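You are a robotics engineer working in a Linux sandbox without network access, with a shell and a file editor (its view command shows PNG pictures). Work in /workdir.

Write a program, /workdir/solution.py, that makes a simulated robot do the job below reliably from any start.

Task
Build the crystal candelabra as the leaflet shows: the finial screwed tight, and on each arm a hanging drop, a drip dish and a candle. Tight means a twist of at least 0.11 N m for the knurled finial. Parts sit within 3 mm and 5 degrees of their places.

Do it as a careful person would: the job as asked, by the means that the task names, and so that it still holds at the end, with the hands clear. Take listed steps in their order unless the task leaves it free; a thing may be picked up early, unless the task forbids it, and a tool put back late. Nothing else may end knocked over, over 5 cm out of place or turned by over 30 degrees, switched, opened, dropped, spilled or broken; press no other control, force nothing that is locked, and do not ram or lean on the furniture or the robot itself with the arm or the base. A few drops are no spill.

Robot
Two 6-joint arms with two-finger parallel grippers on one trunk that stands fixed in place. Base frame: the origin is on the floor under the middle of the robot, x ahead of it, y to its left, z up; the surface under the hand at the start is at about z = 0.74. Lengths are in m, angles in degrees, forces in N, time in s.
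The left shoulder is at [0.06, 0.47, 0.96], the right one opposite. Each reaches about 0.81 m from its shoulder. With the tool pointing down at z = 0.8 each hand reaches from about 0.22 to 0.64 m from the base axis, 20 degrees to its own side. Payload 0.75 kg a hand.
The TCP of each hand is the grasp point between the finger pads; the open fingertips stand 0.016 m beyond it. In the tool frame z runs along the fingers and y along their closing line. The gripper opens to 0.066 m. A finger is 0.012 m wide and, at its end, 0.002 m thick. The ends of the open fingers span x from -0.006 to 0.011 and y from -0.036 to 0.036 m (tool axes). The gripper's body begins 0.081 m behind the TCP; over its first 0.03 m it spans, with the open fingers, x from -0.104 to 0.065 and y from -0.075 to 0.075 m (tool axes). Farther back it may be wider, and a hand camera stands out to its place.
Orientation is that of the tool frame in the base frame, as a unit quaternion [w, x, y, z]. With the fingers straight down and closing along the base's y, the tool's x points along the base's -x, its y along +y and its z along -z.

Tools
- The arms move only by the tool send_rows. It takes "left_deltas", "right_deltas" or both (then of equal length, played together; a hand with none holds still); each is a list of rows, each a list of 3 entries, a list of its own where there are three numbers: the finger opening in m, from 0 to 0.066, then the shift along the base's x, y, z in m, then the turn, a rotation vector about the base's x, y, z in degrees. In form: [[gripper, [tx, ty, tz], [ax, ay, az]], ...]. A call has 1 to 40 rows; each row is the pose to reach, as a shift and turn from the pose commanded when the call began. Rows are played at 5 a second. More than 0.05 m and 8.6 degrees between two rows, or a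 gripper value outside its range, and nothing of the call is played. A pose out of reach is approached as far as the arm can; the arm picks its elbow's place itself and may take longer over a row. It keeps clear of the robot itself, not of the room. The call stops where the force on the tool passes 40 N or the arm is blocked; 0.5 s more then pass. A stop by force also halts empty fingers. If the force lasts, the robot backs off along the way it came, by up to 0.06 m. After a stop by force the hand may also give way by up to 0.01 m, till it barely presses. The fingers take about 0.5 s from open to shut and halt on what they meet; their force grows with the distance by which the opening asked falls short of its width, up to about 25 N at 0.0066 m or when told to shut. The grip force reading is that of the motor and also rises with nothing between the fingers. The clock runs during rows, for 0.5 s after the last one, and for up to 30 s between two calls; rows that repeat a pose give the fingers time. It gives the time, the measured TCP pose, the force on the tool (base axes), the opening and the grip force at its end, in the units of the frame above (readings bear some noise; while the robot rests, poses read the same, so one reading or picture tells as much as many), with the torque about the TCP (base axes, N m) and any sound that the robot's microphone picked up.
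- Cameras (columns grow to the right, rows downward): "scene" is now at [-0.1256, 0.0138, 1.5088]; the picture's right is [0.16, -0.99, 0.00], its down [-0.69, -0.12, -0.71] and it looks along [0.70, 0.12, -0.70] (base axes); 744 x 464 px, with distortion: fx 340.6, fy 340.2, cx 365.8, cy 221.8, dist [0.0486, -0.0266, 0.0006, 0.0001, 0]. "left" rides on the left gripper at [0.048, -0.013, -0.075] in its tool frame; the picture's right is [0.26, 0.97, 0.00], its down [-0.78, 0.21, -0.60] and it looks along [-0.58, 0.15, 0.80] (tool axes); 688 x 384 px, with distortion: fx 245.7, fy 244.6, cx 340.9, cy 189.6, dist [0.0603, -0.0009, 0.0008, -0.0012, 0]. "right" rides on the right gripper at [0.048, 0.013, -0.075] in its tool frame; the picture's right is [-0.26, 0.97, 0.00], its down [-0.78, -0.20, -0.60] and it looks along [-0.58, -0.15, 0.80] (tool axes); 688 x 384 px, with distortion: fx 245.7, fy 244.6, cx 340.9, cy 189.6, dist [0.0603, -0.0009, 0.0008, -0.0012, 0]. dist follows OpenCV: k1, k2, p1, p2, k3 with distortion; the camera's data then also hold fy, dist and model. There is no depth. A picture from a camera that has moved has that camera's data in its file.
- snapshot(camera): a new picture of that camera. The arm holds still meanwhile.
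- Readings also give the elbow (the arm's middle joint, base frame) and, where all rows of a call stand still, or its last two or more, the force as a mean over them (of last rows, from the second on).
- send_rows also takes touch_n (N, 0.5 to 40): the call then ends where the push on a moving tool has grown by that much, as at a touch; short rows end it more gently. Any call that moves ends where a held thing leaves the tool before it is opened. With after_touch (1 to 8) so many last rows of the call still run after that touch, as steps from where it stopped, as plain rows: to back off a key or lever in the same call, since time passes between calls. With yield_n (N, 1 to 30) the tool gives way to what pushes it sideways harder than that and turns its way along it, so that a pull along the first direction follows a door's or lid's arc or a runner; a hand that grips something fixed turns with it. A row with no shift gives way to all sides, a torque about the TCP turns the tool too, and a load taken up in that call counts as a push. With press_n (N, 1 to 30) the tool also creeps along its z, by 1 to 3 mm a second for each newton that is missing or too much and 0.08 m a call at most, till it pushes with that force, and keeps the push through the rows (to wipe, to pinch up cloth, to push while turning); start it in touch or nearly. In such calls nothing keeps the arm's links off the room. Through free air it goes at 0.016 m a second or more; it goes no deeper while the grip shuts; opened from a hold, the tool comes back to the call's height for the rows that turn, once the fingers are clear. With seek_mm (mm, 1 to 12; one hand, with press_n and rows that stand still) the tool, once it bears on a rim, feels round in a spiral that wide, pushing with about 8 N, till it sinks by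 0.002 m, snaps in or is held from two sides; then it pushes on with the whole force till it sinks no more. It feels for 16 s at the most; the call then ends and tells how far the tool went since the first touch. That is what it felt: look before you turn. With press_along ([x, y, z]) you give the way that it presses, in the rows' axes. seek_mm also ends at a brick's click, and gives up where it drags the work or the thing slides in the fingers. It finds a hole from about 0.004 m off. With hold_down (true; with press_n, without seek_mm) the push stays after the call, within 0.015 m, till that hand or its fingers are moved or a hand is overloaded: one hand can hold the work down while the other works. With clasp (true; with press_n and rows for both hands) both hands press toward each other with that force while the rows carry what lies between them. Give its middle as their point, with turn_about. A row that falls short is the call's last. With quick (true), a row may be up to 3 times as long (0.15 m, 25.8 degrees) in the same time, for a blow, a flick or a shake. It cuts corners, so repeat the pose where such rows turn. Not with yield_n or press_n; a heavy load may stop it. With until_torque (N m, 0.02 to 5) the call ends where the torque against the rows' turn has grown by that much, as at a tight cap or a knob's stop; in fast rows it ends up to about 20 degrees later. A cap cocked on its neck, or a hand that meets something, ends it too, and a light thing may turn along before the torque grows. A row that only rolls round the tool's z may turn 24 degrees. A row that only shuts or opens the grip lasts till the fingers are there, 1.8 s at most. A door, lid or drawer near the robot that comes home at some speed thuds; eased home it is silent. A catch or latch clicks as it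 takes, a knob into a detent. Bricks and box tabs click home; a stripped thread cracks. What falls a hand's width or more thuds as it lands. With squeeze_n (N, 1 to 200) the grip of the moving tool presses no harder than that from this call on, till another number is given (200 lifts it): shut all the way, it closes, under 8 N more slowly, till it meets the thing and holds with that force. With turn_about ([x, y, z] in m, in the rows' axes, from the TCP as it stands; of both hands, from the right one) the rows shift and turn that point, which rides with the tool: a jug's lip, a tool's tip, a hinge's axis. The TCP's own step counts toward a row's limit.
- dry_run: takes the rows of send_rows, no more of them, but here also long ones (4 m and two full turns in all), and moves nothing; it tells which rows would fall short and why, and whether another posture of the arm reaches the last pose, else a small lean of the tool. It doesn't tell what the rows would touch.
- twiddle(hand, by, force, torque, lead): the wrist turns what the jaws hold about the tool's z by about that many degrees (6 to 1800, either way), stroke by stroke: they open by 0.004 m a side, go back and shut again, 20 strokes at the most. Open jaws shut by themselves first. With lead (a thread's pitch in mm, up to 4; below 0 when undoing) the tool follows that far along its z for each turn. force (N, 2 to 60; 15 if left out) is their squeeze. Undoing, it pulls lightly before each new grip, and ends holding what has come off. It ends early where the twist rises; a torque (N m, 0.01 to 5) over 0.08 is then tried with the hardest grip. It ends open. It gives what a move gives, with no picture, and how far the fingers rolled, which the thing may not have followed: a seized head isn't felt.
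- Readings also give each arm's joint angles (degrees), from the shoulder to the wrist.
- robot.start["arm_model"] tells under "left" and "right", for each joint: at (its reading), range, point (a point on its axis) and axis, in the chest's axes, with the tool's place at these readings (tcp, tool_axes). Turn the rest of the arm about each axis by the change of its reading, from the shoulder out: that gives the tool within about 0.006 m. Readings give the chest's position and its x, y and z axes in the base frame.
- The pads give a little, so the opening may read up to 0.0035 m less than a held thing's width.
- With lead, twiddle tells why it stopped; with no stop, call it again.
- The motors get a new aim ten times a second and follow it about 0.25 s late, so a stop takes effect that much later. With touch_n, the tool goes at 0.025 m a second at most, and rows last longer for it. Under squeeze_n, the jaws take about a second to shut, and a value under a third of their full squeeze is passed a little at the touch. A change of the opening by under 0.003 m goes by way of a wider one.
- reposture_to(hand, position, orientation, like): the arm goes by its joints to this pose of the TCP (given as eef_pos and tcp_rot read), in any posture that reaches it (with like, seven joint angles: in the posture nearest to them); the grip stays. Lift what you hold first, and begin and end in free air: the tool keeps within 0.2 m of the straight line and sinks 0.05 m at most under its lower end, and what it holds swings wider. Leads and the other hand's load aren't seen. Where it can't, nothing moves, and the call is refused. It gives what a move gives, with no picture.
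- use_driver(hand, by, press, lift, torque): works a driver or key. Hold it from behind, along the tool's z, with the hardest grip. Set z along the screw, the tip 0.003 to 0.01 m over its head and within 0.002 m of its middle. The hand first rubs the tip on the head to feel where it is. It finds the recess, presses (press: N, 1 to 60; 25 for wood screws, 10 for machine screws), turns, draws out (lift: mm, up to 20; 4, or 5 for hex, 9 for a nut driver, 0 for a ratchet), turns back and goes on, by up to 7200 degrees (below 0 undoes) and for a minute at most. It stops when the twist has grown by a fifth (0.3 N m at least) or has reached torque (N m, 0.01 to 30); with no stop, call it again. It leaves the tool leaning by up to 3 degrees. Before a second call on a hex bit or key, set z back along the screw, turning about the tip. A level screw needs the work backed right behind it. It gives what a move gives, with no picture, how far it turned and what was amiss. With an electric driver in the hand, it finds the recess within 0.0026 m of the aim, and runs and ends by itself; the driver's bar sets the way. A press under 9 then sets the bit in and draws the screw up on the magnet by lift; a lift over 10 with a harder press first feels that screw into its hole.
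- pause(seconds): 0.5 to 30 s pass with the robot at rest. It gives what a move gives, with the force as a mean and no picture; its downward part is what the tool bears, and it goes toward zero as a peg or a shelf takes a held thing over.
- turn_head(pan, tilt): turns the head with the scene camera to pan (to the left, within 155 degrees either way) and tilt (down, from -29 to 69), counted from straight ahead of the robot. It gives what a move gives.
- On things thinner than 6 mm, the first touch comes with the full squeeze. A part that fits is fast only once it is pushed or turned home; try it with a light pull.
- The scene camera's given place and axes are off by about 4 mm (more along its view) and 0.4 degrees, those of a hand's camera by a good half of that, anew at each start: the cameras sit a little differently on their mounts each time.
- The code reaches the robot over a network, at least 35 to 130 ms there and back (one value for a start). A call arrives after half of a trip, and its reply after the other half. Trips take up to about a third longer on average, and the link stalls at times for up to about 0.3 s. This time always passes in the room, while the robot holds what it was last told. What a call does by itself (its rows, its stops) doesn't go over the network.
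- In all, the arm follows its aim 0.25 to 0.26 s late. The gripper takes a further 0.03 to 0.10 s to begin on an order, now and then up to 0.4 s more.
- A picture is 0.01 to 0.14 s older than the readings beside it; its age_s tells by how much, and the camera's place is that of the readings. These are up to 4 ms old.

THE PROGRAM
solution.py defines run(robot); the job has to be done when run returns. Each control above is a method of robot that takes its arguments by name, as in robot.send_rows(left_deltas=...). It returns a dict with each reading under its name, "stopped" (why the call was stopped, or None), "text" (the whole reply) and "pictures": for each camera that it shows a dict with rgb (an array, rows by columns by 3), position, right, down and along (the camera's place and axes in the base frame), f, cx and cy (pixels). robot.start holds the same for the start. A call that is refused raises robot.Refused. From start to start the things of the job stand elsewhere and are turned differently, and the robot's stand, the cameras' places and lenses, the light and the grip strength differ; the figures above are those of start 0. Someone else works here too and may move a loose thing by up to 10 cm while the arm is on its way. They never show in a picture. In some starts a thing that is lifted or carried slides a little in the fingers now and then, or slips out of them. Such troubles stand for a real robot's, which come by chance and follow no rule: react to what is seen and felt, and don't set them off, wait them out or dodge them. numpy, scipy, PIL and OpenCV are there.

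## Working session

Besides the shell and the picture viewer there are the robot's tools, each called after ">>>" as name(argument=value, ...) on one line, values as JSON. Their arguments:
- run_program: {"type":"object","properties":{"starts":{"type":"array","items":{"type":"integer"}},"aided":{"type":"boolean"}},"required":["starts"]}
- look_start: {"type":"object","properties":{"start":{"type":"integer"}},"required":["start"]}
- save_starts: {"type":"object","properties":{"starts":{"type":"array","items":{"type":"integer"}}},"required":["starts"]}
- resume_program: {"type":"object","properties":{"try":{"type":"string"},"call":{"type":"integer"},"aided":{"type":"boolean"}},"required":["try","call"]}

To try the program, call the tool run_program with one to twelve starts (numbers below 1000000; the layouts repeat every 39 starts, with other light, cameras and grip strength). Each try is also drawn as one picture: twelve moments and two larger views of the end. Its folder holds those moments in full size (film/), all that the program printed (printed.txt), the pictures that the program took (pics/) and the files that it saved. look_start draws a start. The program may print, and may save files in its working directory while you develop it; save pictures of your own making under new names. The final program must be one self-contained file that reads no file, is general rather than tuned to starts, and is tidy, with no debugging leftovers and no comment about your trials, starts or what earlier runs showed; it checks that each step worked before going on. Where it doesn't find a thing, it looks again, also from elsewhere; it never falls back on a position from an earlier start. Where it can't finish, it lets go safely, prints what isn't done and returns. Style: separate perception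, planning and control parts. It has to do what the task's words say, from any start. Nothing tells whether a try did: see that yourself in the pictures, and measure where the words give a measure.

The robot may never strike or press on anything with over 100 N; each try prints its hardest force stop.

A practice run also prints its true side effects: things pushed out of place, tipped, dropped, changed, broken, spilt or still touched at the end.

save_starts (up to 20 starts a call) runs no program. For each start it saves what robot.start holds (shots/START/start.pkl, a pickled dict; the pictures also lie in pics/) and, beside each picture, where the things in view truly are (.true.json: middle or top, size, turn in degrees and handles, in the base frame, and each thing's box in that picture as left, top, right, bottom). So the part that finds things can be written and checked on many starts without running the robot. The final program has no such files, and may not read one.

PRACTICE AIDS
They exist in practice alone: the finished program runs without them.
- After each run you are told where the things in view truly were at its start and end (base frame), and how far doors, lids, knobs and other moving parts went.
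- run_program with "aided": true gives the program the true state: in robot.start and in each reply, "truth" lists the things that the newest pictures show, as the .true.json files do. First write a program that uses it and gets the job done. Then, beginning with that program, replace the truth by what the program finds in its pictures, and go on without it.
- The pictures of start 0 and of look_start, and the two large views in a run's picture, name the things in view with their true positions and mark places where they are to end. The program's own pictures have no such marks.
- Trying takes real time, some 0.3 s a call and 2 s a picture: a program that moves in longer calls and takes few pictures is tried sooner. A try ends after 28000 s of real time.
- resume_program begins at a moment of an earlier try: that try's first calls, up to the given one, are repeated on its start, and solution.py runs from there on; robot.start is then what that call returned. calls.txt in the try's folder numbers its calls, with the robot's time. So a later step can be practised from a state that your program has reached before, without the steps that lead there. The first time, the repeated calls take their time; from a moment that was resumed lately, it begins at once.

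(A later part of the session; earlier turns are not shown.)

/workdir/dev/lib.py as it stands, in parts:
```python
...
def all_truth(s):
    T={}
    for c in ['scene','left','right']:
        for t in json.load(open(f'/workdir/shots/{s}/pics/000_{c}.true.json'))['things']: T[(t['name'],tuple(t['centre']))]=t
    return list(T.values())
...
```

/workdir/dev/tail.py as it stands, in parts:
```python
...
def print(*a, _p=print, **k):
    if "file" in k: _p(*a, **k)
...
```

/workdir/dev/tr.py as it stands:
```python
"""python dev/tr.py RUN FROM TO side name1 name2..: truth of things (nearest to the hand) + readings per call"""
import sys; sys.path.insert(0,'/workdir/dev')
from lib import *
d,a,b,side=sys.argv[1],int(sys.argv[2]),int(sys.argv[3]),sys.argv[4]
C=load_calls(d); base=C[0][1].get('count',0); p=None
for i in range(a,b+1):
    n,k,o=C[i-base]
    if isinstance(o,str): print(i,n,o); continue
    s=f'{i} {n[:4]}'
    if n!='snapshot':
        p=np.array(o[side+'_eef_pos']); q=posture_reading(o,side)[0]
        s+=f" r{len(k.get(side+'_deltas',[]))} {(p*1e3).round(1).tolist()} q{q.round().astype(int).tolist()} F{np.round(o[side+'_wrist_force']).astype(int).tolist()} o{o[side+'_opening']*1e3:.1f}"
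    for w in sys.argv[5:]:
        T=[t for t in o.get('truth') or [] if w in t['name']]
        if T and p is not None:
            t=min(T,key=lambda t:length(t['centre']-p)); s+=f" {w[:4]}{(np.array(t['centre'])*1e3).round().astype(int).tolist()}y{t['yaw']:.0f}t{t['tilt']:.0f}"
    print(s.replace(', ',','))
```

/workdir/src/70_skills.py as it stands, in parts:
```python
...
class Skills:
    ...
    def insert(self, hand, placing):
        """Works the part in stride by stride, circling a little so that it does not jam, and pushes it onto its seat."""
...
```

```bash
cd /workdir; export OMP_NUM_THREADS=1 OPENBLAS_NUM_THREADS=1; sed -n '/^class Search/,$p' src/40_finding.py; sed -n '/^class Fit/,$p;/^def fit_model/,$p' src/30_pictures.py | awk '!s[$0]++' | head -80; python - <<'E'
import sys; sys.path.insert(0,'dev')
from lib import *
from collections import Counter
for n in ('column','finial','candle','drop'): print(n,sorted(Counter(round(t['tilt']) for s in range(39) for t in all_truth(s) if n in t['name'] and 'board' not in t['name']).items()))
E
```

```text
class Search:
    """Finds loose parts: colours in several pictures vote for cells over the table, and edges decide on the poses."""

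    def __init__(self, world, pictures):
        self.world, self.views = world, [world.view(picture) for picture in pictures]
        self.free = [view.picture.valid.astype(np.uint8) for view in self.views]
        for view, free in zip(self.views, self.free):
            pixels = np.moveaxis(np.indices(free.shape)[::-1], 0, -1)
            free[(pixels - view.picture.centre) / view.picture.focal @ view.frame[2, :2] > -view.frame[2, 2]] = 0
            for screen in view.screens.values():
                self.explain(free, *screen)
            for ball in view.balls[view.balls[:, 2] > 0.02]:
                cv2.circle(free, view.picture.project(ball[:3]).astype(int).tolist(),
                           int(view.picture.focal[0] * ball[3] / ball[2]), 0, -1)

    @staticmethod
    def explain(free, facets, materials):
        """Takes the pixels of a known thing out of the vote; parts may lie on the boards."""
        for corners in np.rint(np.clip(facets[materials != BLUE, :, :2], -3e4, 3e4)).astype(np.int32):
            cv2.fillConvexPoly(free, corners, 0)

    def votes(self, material):
        """For each cell, from -1 to 1, how well the pictures agree that it holds an unknown thing of this material."""
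        total = np.zeros((len(LAYERS),) + PLAN_SHAPE + (2,), np.float32)
        for view, free in zip(self.views, self.free):
            cue = view.picture.likely(material)
            image = np.dstack([2 * cue - 1, np.ones_like(cue)]) * cv2.erode(free, np.ones((3, 3), np.uint8))[..., None]
            for layer, height in zip(total, LAYERS):
                layer += view.from_above(image, height)
        return total[..., 0] / (total[..., 1] + 1.2)

    def spots(self, votes, most=8):
        """The middles of the densest clusters of votes."""
        cells = np.pad(np.maximum(votes - 0.15, 0), [(0, -size % 3) for size in votes.shape])
        density = ndimage.gaussian_filter(cells.reshape(-1, 3, cells.shape[1] // 3, 3, cells.shape[2] // 3, 3).mean((1, 3, 5)), 0.7)
        peaks = np.argwhere((density == ndimage.maximum_filter(density, 3)) & (density > 0.012))
        peaks = peaks[np.argsort(-density[tuple(peaks.T)])]
        places = np.roll(3 * peaks + 1, -1, axis=1) * CELL + (*PLAN_CORNER, LAYERS[0])
        return places[self.world.near_the_work(places)][:most]

    def proposals(self, kind):
        """Poses that put the part's body into the votes, the best first."""
        votes = self.votes(kind.material)
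        spots, core, random = self.spots(votes), kind.core, np.random.default_rng(0)
        if not len(spots):
            return []

        def score(frames):
            points = apply(frames, core)
            cells = np.rint((points - (*PLAN_CORNER, LAYERS[0])) / CELL).astype(int)
            cells = np.clip(np.roll(cells, 1, axis=-1), 0, np.array(votes.shape) - 1)
            return np.where(points[..., 2] < TABLE - 0.002, -1, votes[tuple(np.moveaxis(cells, -1, 0))]).mean(-1)

        def rested(frames):
            """Round parts come to lie on what is under them."""
            points = apply(frames, kind.shell)
            return shifted(frames, np.multiply.outer((self.world.floor(points) - points[..., 2]).max(-1), Z)) if kind.round else frames

        turns = kind.resting_turns
        thickest = core[(np.linalg.norm(core - core[:, None], axis=-1) < 0.016).sum(1).argmax()]
        frames = rested(pose(spots[:, None] - turns @ thickest, turns).reshape(-1, 4, 4))
        frames = distinct(kind, frames[np.argsort(-score(frames))[:400]], 0.012, 40)
        for size in np.geomspace(1, 0.2, 10):
            steps = random.normal(size=(len(frames), 30, 6)) * size * np.r_[[0.005] * 3, kind.wobble]
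            steps[:, 0] = 0
            spins = Rotation.from_rotvec(steps[..., 3:].reshape(-1, 3)).as_matrix().reshape(len(frames), -1, 3, 3)
            turns = spins @ frames[:, None, :3, :3]
            middles = apply(frames, kind.mesh.middle[None])
            trials = rested(pose(middles + steps[..., :3] - turns @ kind.mesh.middle, turns))
            frames = trials[np.arange(len(frames)), score(trials).argmax(1)]
        scores = score(frames)
        order = np.argsort(-scores)
        return list(distinct(kind, frames[order[scores[order] > -0.15]], 0.012, 10))

    def verdict(self, kind, guess, spread):
        """The fit from this guess in the nearest views, and its merit from 0 to 1."""
        middle = apply(guess, kind.mesh.middle)
        views = [view for view in self.views if view.picture.shows(view.pixels(middle))]
        fit = fit_model(kind, guess, spread, sorted(views, key=lambda view: length(view.frame[:3, 3] - middle))[:5])
        if fit is None:
            return 0, None
        points = apply(fit.frame, kind.shell)
        afloat = ramp(abs((points[:, 2] - self.world.floor(points)).min()), 0.003, 0.008)
        odd = afloat + kind.round * (fit.frame[2, 2] < -0.7)
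        return fit.support * fit.colour ** 0.7 * fit.points / (fit.points + 5) * 0.85 ** odd, fit

    def accept(self, kind, fit):
        body = self.world.add(kind, fit.frame, spread_of(0.01, 0.01))
        self.world.loosen(body, spread_of(2.5, 0.06 / kind.mesh.radius) + 4 * np.linalg.inv(
            fit.information + np.linalg.inv(spread_of(5, 5))))
        for view, free in zip(self.views, self.free):
            if view.may_show(kind.mesh, fit.frame):
                view.screens[body] = view.facets(kind.mesh, fit.frame)
                self.explain(free, *view.screens[body])

    def in_holders(self, kind):
        for board in self.world.all(ARM_BOARD if kind is ARM else CANDLE_BOARD):
            for holder in HOLDERS[kind]:
                merit, fit = self.verdict(kind, board.frame @ holder, spread_of([2, 2, 1], 2))
                if merit > 0.4 and self.world.missing(kind) and not self.world.crowded(kind, fit.frame):
                    self.accept(kind, fit)

    def anywhere(self, kind, enough):
        """Takes the fits that explain the most edges first, and tries again with what is left."""
        wanted = None
        while 0 < self.world.missing(kind) != wanted:
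            wanted = self.world.missing(kind)
            verdicts = [self.verdict(kind, guess, spread_of(2.5, 0.15 / kind.mesh.radius)) for guess in self.proposals(kind)]
            for _, fit in sorted([((merit - 0.4) * fit.points ** 0.3, fit) for merit, fit in verdicts if merit > enough],
                                 key=lambda verdict: -verdict[0]):
                if self.world.missing(kind) and not self.world.crowded(kind, fit.frame):
                    self.accept(kind, fit)

    def unexplained(self):
        """Spots that have the colour of a missing part."""
        materials = {kind.material for kind in PARTS if self.world.missing(kind)}
        return [spot for material in sorted(materials) for spot in self.spots(self.votes(material), 3)]

    def run(self, enough):
        for kind in HOLDERS:
            if self.world.missing(kind):
                self.in_holders(kind)
        for kind in (ARM, COLUMN, DISH, FINIAL, DROP, CANDLE):
            self.anywhere(kind, enough)


def distinct(kind, frames, apart, most):
    """The frames, without those that put the part much where an earlier one does."""
    marks = apply(frames, kind.mesh.middle + kind.mesh.radius * (np.array([Z, -Z]) if kind.round else np.r_[np.eye(3), [-X]]))
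    chosen, free = [], np.ones(len(frames), bool)
    while free.any() and len(chosen) < most:
        chosen.append(free.argmax())
        free &= np.linalg.norm(marks - marks[chosen[-1]], axis=-1).max(1) > apart
    return frames[chosen]
class Fit:
    frame: np.ndarray
    step: np.ndarray  # the shift of the model's middle, and the turn about it, from the first guess
    information: np.ndarray
    pull: np.ndarray  # the information vector that belongs to it
    surprise: float  # the step's squared size in units of the spread
    points: int  # visible outline points
    support: float  # their share that lies on an edge in the picture
    colour: float  # their share that has the right colour on its inner side
    doubt: float  # how many pixels wide the search was

def fit_model(kind, guess, spread, views, key=None):
    """Moves a model from the guess, within the spread (a 6 x 6 covariance), onto the edges in the views."""
    mesh, middle = kind.mesh, apply(guess, kind.mesh.middle)
    moved = lambda step: shifted(turned_about(guess, rotation(step[3:]), middle), step[:3])
    lines = [(view, view.outline(mesh, guess, key)) for view in views if view.may_show(mesh, guess)]
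    lines = [(view, line) for view, line in lines if len(line) >= 8]
    if not lines:
        return None
    flows = [view.flow(apply(guess, line.points), middle) for view, line in lines]
    doubt = max(np.sqrt(np.einsum("nai,ij,naj->n", flow, spread, flow).mean()) for flow in flows)
    step, prior = np.zeros(6), np.linalg.inv(spread)
    if doubt > 3:
        def score(steps):
            return sum(view.likeness(line, line.pixels + (steps @ flow.reshape(-1, 6).T).reshape(len(steps), -1, 2))
                       for (view, line), flow in zip(lines, flows)) / sum(len(line) for _, line in lines)
        step = best_sample(score, step, np.linalg.cholesky(spread))
    for turn, reach in enumerate((6, 4, 3, 2.5, 2, 2) if doubt > 1.5 else (3.5, 2.5, 2)):
        frame = moved(step)
        if turn in (0, 2) and doubt > 1.5:
            lines = [(view, view.outline(mesh, frame, key)) for view, _ in lines]
            lines = [(view, line) for view, line in lines if len(line)]
        information, slope, hits, colours = np.zeros((6, 6)), np.zeros(6), [], []
        for view, line in lines:
            points = apply(frame, line.points)
            line.pixels = view.pixels(points)
            coarse = np.clip(0.095 / np.median(apply(view.to_camera, points)[:, 2]), 1, 2)  # near edges show the model's faults
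            offsets, clear = view.edges_near(line, reach * coarse)
            rows = np.einsum("na,nai->ni", line.normals, view.flow(points, middle + step[:3]))
            weights = clear / (1 + (offsets / (0.45 * reach * coarse)) ** 2) ** 2 * min(1.0, 150 / len(line)) / coarse ** 2
            information += rows.T @ (rows * weights[:, None])
            slope += rows.T @ (weights * offsets)
            hits.append(((np.abs(offsets) < 1.2 * coarse) & (clear > 0.25))[line.material != GLASS])
            for material in set(line.material) & {BRASS, PINK}:
                inner = (line.pixels - 1.5 * line.normals)[None, line.material == material]
                colours.append(sample(view.picture.cues[material], inner)[0] > 0.3)
        if kind.round:
            spinless = np.eye(6) - np.outer(*[np.r_[0, 0, 0, frame[:3, 2]]] * 2)
            information, slope = spinless @ information @ spinless, spinless @ slope
        pull = slope + information @ step
        step = np.linalg.solve(information + prior, pull)
    hits = np.concatenate(hits or [[]])
    if len(hits) < 8:
    return Fit(moved(step), step, information, pull, step @ prior @ step, len(hits), hits.mean(),
               np.concatenate(colours).mean() if colours else 1.0, doubt)
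column [(0, 35), (80, 1), (87, 2), (89, 1)]
finial [(0, 35), (93, 4)]
candle [(0, 117)]
drop [(1, 117)]
```

```bash
cd /workdir; export OMP_NUM_THREADS=1 OPENBLAS_NUM_THREADS=1; echo "== 26"; grep -E "^\[(7[0-9]|8[0-9]|9[0-5])\]" runs/022_start26/log.txt | grep -v "slide err" | cut -c1-170; grep "found fini" runs/022_start26/log.txt; echo "== 14"; grep -E "^\[(5[4-9]|6[0-9]|7[0-9]|8[0-8])\]" runs/022_start14/log.txt | grep -v "slide err" | cut -c1-170
```

```text
== 26
[71]   look left arm12:89 stan10:57(1.0,0) AB9:100 fini24:70(1.1,2)
[75]   grip 0.0 -> 26.7 32.9
[77]   look left arm12:85 stan10:56 AB9:92 fini24:51(2.8,20)
[77] checkpoint
[77] > pass_on left <right c1.2 w28 h0.0 lean30 tool84 at[0.355, -0.095, 0.929]>  cpu29
[79]   look left CB8:83(1.7,0) drop14:98(1.1,1) drop15:92 cand18:89(1.5,0) cand17:75(1.2,0) fini24:62(2.5,13)
[80] > close_in right fini24 <right c1.2 w28 h0.0 lean30 tool96 at[0.353, -0.092, 0.914]> cpu35
[81]   look right stan10:82(2.6,0) !colu20:32/c27/s0/n37 !fini24:29/c29/s2/n49 !fini24:48/c62/s6/n65
[83]   look right stan10:72(1.4,0) !fini24:12/c14/s18/n57 !fini24:48/c78/s5/n65
[85]   grip 0.0 -> 41.7 32.9
[85] SETBACK the fingers missed the finial
[87]   grip 45.5 -> 45.5 0.0
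[88] checkpoint
[88] > pass_on left <right c1.2 w28 h0.0 lean30 tool93 at[0.445, -0.095, 1.019]>  cpu36
[91]   look left CB8:98(1.5,0) cand17:94 cand18:96(1.4,0) fini24:58(5.5,6)
[92] > close_in right fini24 <right c1.2 w28 h0.0 lean30 tool98 at[0.442, -0.091, 1.011]> cpu36
[93]   look right stan10:88 colu20:93(1.7,0) !fini24:43/c57/s6/n44 !fini24:6/c17/s3/n47
[25]   found fini24 [0.388, 0.17, 0.754] tilt89 s0.88 c0.95 n43
== 14
[55]   look left arm12:87 AB9:96 arm19:90 arm11:83 !fini24:56/c100/s4/n50 !fini24:59/c100/s1/n49
[59]   grip 0.0 -> 28.4 33.2
[61]   look left arm11:80 arm19:89 AB9:100 arm12:87 fini24:86(4.1,10)
[61] checkpoint
[61] > put left <left c0.3 w28 h0.0 lean4 tool4 at[0.428, 0.097, 0.988]> cpu24
[64]   look left CB8:98(3.3,0) stan10:98(2.4,0) colu20:92 AB9:65 drop13:97 fini24:98(0.8,6)
[64]   WATCH fini24  offset [-2.5, -2.9, 9.4] depth -6.0 tilt [0.2, 0.4, 0.0]
[66]   look left CB8:90(1.3,0) stan10:95 colu20:92 drop13:100 fini24:92(1.7,2)
[66]   WATCH fini24  offset [-0.1, 0.1, 1.4] depth 2.0 tilt [-0.0, -0.0, 0.0]
[67]   press err [-1.1, 0.2, -0.2] 0.2deg F [-11.1, 11.4, -3.7]
[68]   look left CB8:99 stan10:99 colu20:94 drop13:100 fini24:94(1.5,1)
[68]   WATCH fini24  offset [-1.1, 1.0, 2.8] depth 0.6 tilt [-0.2, 0.1, 0.0]
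[69]   came along False
[69] > leave left fini24 cpu27
[71] SOUND heard: thud, thud, thud, thud
[71]   grip 46.4 -> 46.2 0.1
[73]   look left CB8:97 stan10:98 AB9:47 colu20:100 !fini24:23/c62/s12/n26 !fini24:52/c94/s7/n48
[73]   seated? fini24 [0.0, 0.0, 3.3] lean 0.0 misses 0 False
[73] checkpoint
[73] > confirm fini24 cpu27
[73] > inspect     fini24 cpu27
[75]   look left CB8:96 stan10:97 colu20:100 !fini24:44/c95/s18/n39
[77]   look left stan10:87(1.1,0) colu20:90 !fini24:31/c2/s3/n45 !fini24:50/c0/s10/n40
[77]   seated? fini24 [0.0, 0.0, 3.3] lean 0.0 misses 1 False
[77] checkpoint
[77] > screw fini24 cpu28
[79]   look left CB8:98(1.6,0) stan10:91 AB9:78(1.3,0) colu20:92 !fini24:58/c42/s25/n26 !fini24:40/c57/s10/n40
[81]   look left stan10:91 CB8:100 AB9:71 colu20:96 !fini24:13/c13/s4/n67 !fini24:34/c34/s8/n32
[81] SETBACK the finial is not on the rod
[83]   grip 45.0 -> 45.3 0.0
[83] SETBACK the left arm cannot reach along the line
[84] checkpoint
[84] > confirm fini24 cpu28
[84] > inspect     fini24 cpu28
[86]   look left stan10:93 CB8:97(1.2,0) colu20:92 !fini24:18/c10/s1/n40 !fini24:39/c34/s10/n38
[88]   look left stan10:81 colu20:94 !fini24:20/c35/s2/n40 !fini24:61/c5/s8/n41
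[88] SETBACK the finial has come off
[88] checkpoint
[88] > hunt  cpu29
```

```bash
cd /workdir; export OMP_NUM_THREADS=1 OPENBLAS_NUM_THREADS=1; python dev/tr.py 022_start14 59 73 left finial stand; python dev/tr.py 022_start26 66 81 left finial; python dev/replay.py 022_start26 0 81 25 69 71 77 79 81 >/dev/null; cp /tmp/a.png /tmp/b.png; grep -E "^\[(6[0-9]|7[0-1])\]" runs/022_start26/log.txt | cut -c1-170; for s in 2 3 4 6 9 13 16 19 25 33; do echo $s $(grep -E "WATCH fini|came along" runs/022_start$s/log.txt | awk '/WATCH fini/{f=1; printf "%s%s %s|", $1,$4=="UNSEEN"?"U":"", $(NF-4); next} f&&/came/{printf "%s ", $NF; if ($NF=="False") exit}'); done
```

```text
59 send r2 [432.9,461.1,772.9] q[-2,28,111,10,47,-35] F[2,1,6] o28.4 fini[430,461,779]y-9t1 stan[433,96,857]y69t0
60 send r12 [429.1,460.9,817.9] q[-2,22,111,9,54,-34] F[2,0,-2] o27.1 fini[428,463,824]y-10t8 stan[433,96,857]y69t0
61 snap fini[428,463,824]y-10t8 stan[433,96,857]y69t0
62 send r28 [452.7,172.0,1004.0] q[36,29,60,3,93,-130] F[-14,11,-8] o27.1 fini[455,170,1010]y-150t2 stan[433,96,857]y69t0
63 send r8 [430.3,95.3,997.8] q[45,35,50,0,93,-149] F[8,-8,3] o27.1 fini[431,92,1004]y-177t2 stan[433,96,857]y69t0
64 snap fini[431,92,1004]y-177t2 stan[433,96,857]y69t0
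65 send r6 [430.5,99.1,990.4] q[45,34,52,-1,92,-138] F[14,-14,4] o27.1 fini[432,96,997]y-167t3 stan[433,96,857]y69t0
66 snap fini[432,96,996]y-167t3 stan[433,96,857]y69t0
67 send r38 [429.5,99.3,992.2] q[45,34,52,-1,92,-139] F[-11,11,-4] o27.1 fini[430,96,998]y-168t2 stan[433,96,857]y69t0
68 snap fini[430,96,998]y-168t2 stan[433,96,857]y69t0
69 send r5 [428.4,100.4,994.8] q[45,34,52,-1,93,-139] F[12,-10,2] o27.1 fini[429,97,1001]y-168t2 stan[433,96,857]y69t0
70 send r1 [428.7,101.0,994.0] q[45,34,52,-1,93,-139] F[8,-6,2] o27.1 fini[430,97,1000]y-168t2 stan[433,96,857]y69t0
71 send r2 [428.7,101.2,993.8] q[45,34,52,-1,93,-139] F[4,-4,2] o46.2 fini[-104,313,29]y40t70 stan[433,96,857]y69t0
72 send r9 [423.9,101.8,1048.9] q[46,36,39,-1,104,-139] F[6,-4,3] o46.2 fini[-97,306,25]y43t0 stan[433,96,857]y69t0
73 snap fini[-97,306,25]y43t0 stan[433,96,857]y69t0
66 snap
67 send r17 [371.9,174.3,824.6] q[43,25,102,1,50,3] F[-2,2,0] o39.3 fini[379,188,765]y-175t0
68 snap fini[379,188,765]y-175t0
69 send r10 [379.3,181.9,783.0] q[42,32,100,1,49,4] F[-6,5,-1] o39.3 fini[379,188,765]y-175t0
70 send r5 [380.4,179.1,784.7] q[42,32,100,1,49,4] F[-1,2,-1] o39.3 fini[379,188,765]y-175t0
71 snap fini[379,188,765]y-175t0
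72 send r6 [380.0,180.4,768.9] q[42,34,100,-1,47,6] F[-8,7,12] o39.0 fini[379,188,765]y-175t0
73 send r5 [379.8,180.3,768.7] q[42,34,99,-1,48,6] F[-13,12,13] o39.2 fini[379,188,765]y-175t0
74 send r5 [380.0,180.2,768.6] q[42,34,99,-1,48,6] F[-11,10,15] o39.2 fini[379,188,765]y-175t0
75 send r2 [381.9,180.8,768.9] q[42,34,99,-1,48,6] F[-4,5,15] o26.7 fini[381,189,765]y-174t0
76 send r12 [378.8,181.8,810.4] q[42,29,99,-1,54,5] F[6,-5,-3] o26.7 fini[379,190,806]y-175t1
77 snap fini[379,190,806]y-175t1
78 send r30 [344.9,-80.5,924.6] q[66,35,72,-16,40,22] F[-3,5,-4] o26.4 fini[350,-76,915]y175t36
79 snap fini[350,-76,915]y175t36
80 send r0 [345.5,-80.9,926.1] q[66,35,72,-16,40,22] F[1,-4,-1] o26.4 fini[350,-76,916]y176t37
81 snap fini[350,-76,916]y176t37
[60]   look left stan10:93 colu20:87(0.1,1)
[60]   WATCH colu20  offset [1.6, 1.4, 111.2] depth 4.8 tilt [0.5, -0.1, 0.0]
[60] > insert left colu20 cpu24
[61]   press err [-0.2, 0.4, -0.2] 0.4deg F [2.5, -3.2, 9.1]
[62]   look left stan10:88 CB8:93 colu20:90(0.1,0)
[62]   WATCH colu20  offset [0.1, 0.7, 0.2] depth 115.8 tilt [0.1, 0.2, 0.0]
[62] > leave left colu20 cpu25
[64]   grip 49.9 -> 49.8 0.1
[65]   slide err [0.8, 1.1, -3.1] 0.3deg F [4.2, -3.2, -1.2]
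[66]   look left stan10:92 CB8:91(1.3,0) colu20:88
[66]   seated? colu20 [-0.0, 0.1, -0.2] lean 0.5 misses 0 True
[66] checkpoint
[66] > take ['fini24']  cpu26
[67] > close_in left fini24 <left c5.1 w28 h0.0 lean105 tool1 at[0.375, 0.175, 0.763] TIGHT> cpu28
[68]   look left arm12:88 !stan10:61/c45/s1/n61 AB9:95 fini24:79(7.4,4)
[69]   slide err [0.2, 2.5, -1.6] 0.4deg F [-6.3, 5.2, -1.1]
[70]   slide err [1.2, -0.4, 0.0] 0.4deg F [-0.8, 1.6, -1.1]
[71]   look left arm12:89 stan10:57(1.0,0) AB9:100 fini24:70(1.1,2)
2 [64] -12.5|[66] -4.0|[68] 1.1|True [71] -4.4|[73] 4.4|True [76] -3.2|[78] 2.7|True True True True True True True True True True True True True True True True True True True True True True True True True True True True
3 [62] -11.4|[64] -1.7|[66] 3.2|True [69] -1.8|[71] 3.1|False
4 [91] -8.1|[93] -2.4|[95] 6.0|True [98] -2.6|[101] 5.1|True [104] -3.2|[107] 4.9|[136] -9.7|[138] -1.3|[140] 2.7|True [143] -1.6|[145] 2.6|False
6 [106] -8.9|[108] -3.7|[110] 0.9|True [113] -2.3|[115] 4.5|True [118] 0.4|[120] 3.8|
9 [135] -8.1|[137] -0.5|[140] 1.8|True [143] -5.8|[145] 2.2|True [148] -3.6|[150] 3.4|
13 [73] -6.6|[75] -3.5|[77] 4.1|False
16 [124] -7.7|[126] -3.5|[128] 3.0|True [131] -3.1|[133] 2.3|True [136] -5.6|[138] 1.1|True [141] -3.3|[143] 2.9|True True True True True True True True True True True True True True True True True True True True True True True True
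19 [60] -6.0|[62] -0.7|[65] 4.2|True [68] -5.5|[71] 4.5|True [74] -3.6|[77] 4.3|True True True True True True True True
25 [107] -9.7|[109]U -4.4|[111] 4.6|True [114] 1.4|[116]U 4.4|True [119]U -1.4|[121]U 0.4|True [124]U -3.3|[126] 4.5|
33 [75] -13.2|[77] -3.4|[79] 2.9|True [82] -4.6|[84] 5.0|True [87] -4.1|[89] 5.4|True
```

View /tmp/b.png

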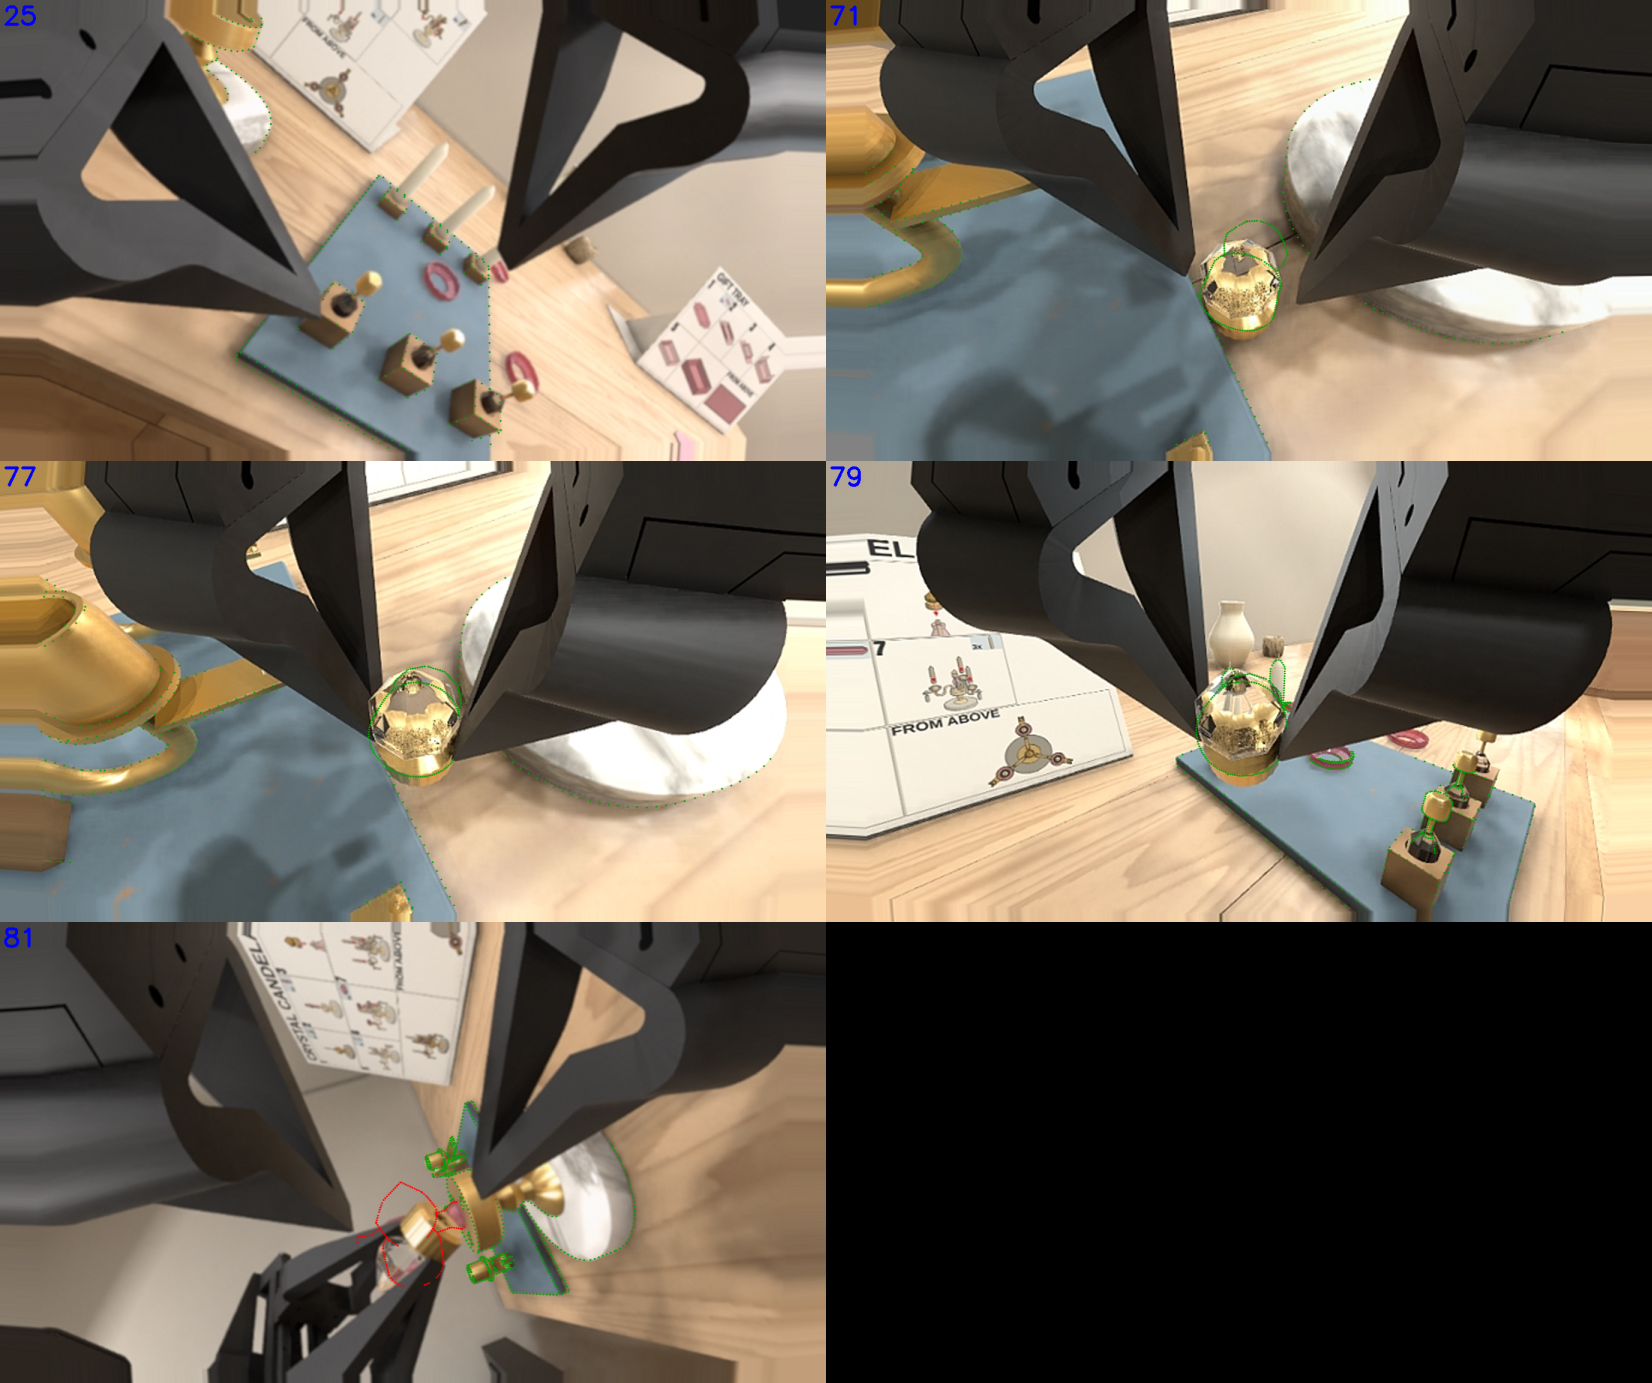

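```bash
cd /workdir; export OMP_NUM_THREADS=1 OPENBLAS_NUM_THREADS=1; f(){ python dev/tr.py 022_start$1 $2 $3 $4 finial stand | grep -v snap | sed 's/ q\[[^]]*\]//'; }; echo 4; f 4 90 112 left;  f 4 136 149 left; echo 13; f 13 73 82 left; echo 19; f 19 60 82 right; grep -E "> put.*" runs/022_start{4,13,19,3,2}/log.txt | grep -E "w2[78] " | awk -F: '!s[$1]++' | cut -c1-140
```

```text
4
90 send r23 [368.0,67.1,1003.2] F[3,-5,1] o26.6 fini[372,72,1010]y55t4 stan[375,71,857]y106t0
92 send r6 [369.7,67.9,998.7] F[2,-4,0] o26.6 fini[374,72,1006]y57t1 stan[375,71,857]y106t0
94 send r39 [369.8,68.6,991.3] F[-3,2,-2] o26.6 fini[374,73,998]y58t3 stan[375,71,857]y106t0
96 send r6 [370.9,69.1,1000.4] F[5,-6,1] o26.6 fini[375,73,1007]y58t3 stan[375,71,857]y106t0
97 send r5 [371.4,69.0,1000.1] F[10,-12,4] o26.6 fini[375,73,1007]y58t4 stan[375,71,857]y106t0
99 send r5 [370.6,68.8,998.8] F[4,-5,-1] o26.6 fini[375,73,1006]y58t4 stan[375,71,857]y106t0
100 send r38 [368.5,69.3,992.5] F[-10,12,-5] o26.6 fini[373,74,1000]y58t3 stan[375,71,857]y106t0
102 send r6 [368.3,68.9,1003.6] F[-8,10,-6] o26.6 fini[372,73,1011]y58t3 stan[375,71,857]y106t0
103 send r5 [370.8,68.9,1000.8] F[2,-1,-2] o26.6 fini[375,73,1008]y58t4 stan[375,71,857]y106t0
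105 send r5 [369.6,68.3,1000.8] F[9,-12,4] o26.6 fini[374,73,1008]y58t4 stan[375,71,857]y106t0
106 send r38 [369.4,70.5,992.6] F[-12,14,-7] o26.6 fini[373,75,1000]y58t3 stan[375,71,857]y106t0
108 send r1 [369.4,70.6,994.1] F[-1,0,-1] o26.6 fini[374,75,1001]y58t3 stan[375,71,857]y106t0
109 send r2 [369.5,70.6,994.3] F[-3,4,-4] o44.1 fini[327,208,753]y-8t93 stan[375,71,857]y106t0
110 send r9 [369.1,74.3,1045.4] F[-1,2,-3] o44.1 fini[327,208,753]y-8t93 stan[375,71,857]y106t0
112 send r7 [344.4,82.1,1114.1] F[3,-6,4] o66.0 fini[327,208,753]y-8t93 stan[375,71,857]y106t0
137 send r5 [367.6,74.9,975.7] F[0,4,-1] o27.3 fini[375,70,1000]y-44t3 stan[375,71,857]y106t0
139 send r38 [368.8,75.8,971.6] F[4,-15,-6] o27.3 fini[375,71,996]y-44t0 stan[375,71,857]y106t0
141 send r5 [369.0,75.7,977.3] F[-1,2,-1] o27.3 fini[375,71,1001]y-44t0 stan[375,71,857]y106t0
142 send r5 [366.8,75.6,975.8] F[2,-3,-3] o27.3 fini[374,70,1000]y-49t0 stan[375,71,857]y106t0
144 send r38 [367.9,77.2,971.8] F[6,-14,-4] o27.3 fini[375,71,996]y-52t0 stan[375,71,857]y106t0
146 send r5 [367.9,77.1,975.1] F[0,1,-4] o27.3 fini[375,71,999]y-52t0 stan[375,71,857]y106t0
147 send r1 [367.9,77.2,975.1] F[0,2,-2] o27.3 fini[375,71,999]y-52t0 stan[375,71,857]y106t0
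148 send r2 [367.9,77.1,975.3] F[-2,6,-2] o45.1 fini[375,71,996]y-52t0 stan[375,71,857]y106t0
149 send r9 [318.6,66.5,974.6] F[0,-8,-2] o45.1 fini[375,71,996]y-52t0 stan[375,71,857]y106t0
13
74 send r5 [359.3,77.6,1011.8] F[-6,8,-5] o26.8 fini[357,74,1003]y-58t3 stan[358,73,857]y118t0
76 send r38 [360.2,76.9,1004.5] F[-8,8,-1] o26.8 fini[358,73,996]y-58t0 stan[358,73,857]y118t0
78 send r6 [360.9,76.0,1008.8] F[1,-1,-3] o26.8 fini[359,72,1000]y-58t0 stan[358,73,857]y118t0
79 send r1 [361.0,75.9,1009.0] F[-7,10,-7] o26.8 fini[359,72,1000]y-58t0 stan[358,73,857]y118t0
80 send r2 [360.6,76.5,1008.6] F[-8,10,-6] o46.0 fini[358,73,996]y-58t0 stan[358,73,857]y118t0
81 send r8 [362.2,74.8,1058.6] F[8,-9,5] o46.0 fini[358,73,996]y-58t0 stan[358,73,857]y118t0
19
61 send r0 [258.5,-478.8,1100.9] F[-1,-1,-1] o65.9 fini[358,-30,1001]y84t2 stan[356,-30,857]y17t0
63 send r0 [258.5,-478.8,1100.9] F[0,-1,0] o65.9 fini[356,-32,1000]y83t0 stan[356,-30,857]y17t0
64 send r0 [258.5,-478.8,1100.9] F[0,0,0] o65.9 fini[356,-30,996]y83t0 stan[356,-30,857]y17t0
66 send r0 [258.5,-478.8,1100.9] F[0,-1,1] o65.9 fini[356,-30,1004]y83t0 stan[356,-30,857]y17t0
67 send r0 [258.5,-478.8,1100.9] F[1,1,0] o65.9 fini[355,-30,1005]y81t1 stan[356,-30,857]y17t0
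69 send r0 [258.5,-478.8,1100.9] F[0,0,-1] o65.9 fini[357,-31,997]y79t0 stan[356,-30,857]y17t0
70 send r0 [258.5,-478.8,1100.9] F[-1,0,0] o65.9 fini[356,-30,996]y79t0 stan[356,-30,857]y17t0
72 send r0 [258.5,-478.8,1100.9] F[0,0,0] o65.9 fini[356,-29,1005]y79t0 stan[356,-30,857]y17t0
73 send r0 [258.5,-478.8,1100.9] F[1,0,0] o65.9 fini[355,-29,1004]y77t1 stan[356,-30,857]y17t0
75 send r0 [258.5,-478.8,1100.9] F[0,0,0] o65.9 fini[356,-30,996]y76t0 stan[356,-30,857]y17t0
76 send r0 [258.5,-478.8,1100.9] F[-1,0,0] o65.9 fini[356,-30,996]y77t0 stan[356,-30,857]y17t0
78 send r0 [258.5,-478.8,1100.9] F[1,0,0] o65.9 fini[356,-30,996]y77t0 stan[356,-30,857]y17t0
79 send r0 [258.5,-478.8,1100.9] F[1,0,0] o65.9 fini[356,-30,996]y77t0 stan[356,-30,857]y17t0
80 send r0 [258.5,-478.8,1100.9] F[0,-1,1] o65.9 fini[356,-30,996]y77t0 stan[356,-30,857]y17t0
82 send r0 [258.5,-478.8,1100.9] F[1,1,1] o65.9 fini[356,-30,996]y77t0 stan[356,-30,857]y17t0
runs/022_start4/log.txt:[89] > put left <left c0.2 w28 h0.0 lean5 tool6 at[0.374, 0.075, 0.991]> cpu32
runs/022_start13/log.txt:[71] > put left <left c0.3 w28 h0.0 lean2 tool2 at[0.354, 0.08, 1.002]> cpu26
runs/022_start19/log.txt:[57] > put left <left c0.2 w28 h0.0 lean14 tool14 at[0.357, -0.029, 0.99]> cpu19
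runs/022_start3/log.txt:[59] > put left <left c0.6 w28 h0.0 lean92 tool92 at[0.457, 0.202, 0.983]> cpu19
runs/022_start2/log.txt:[62] > put left <left c0.2 w28 h0.0 lean7 tool7 at[0.364, 0.2, 0.991]> cpu19
```

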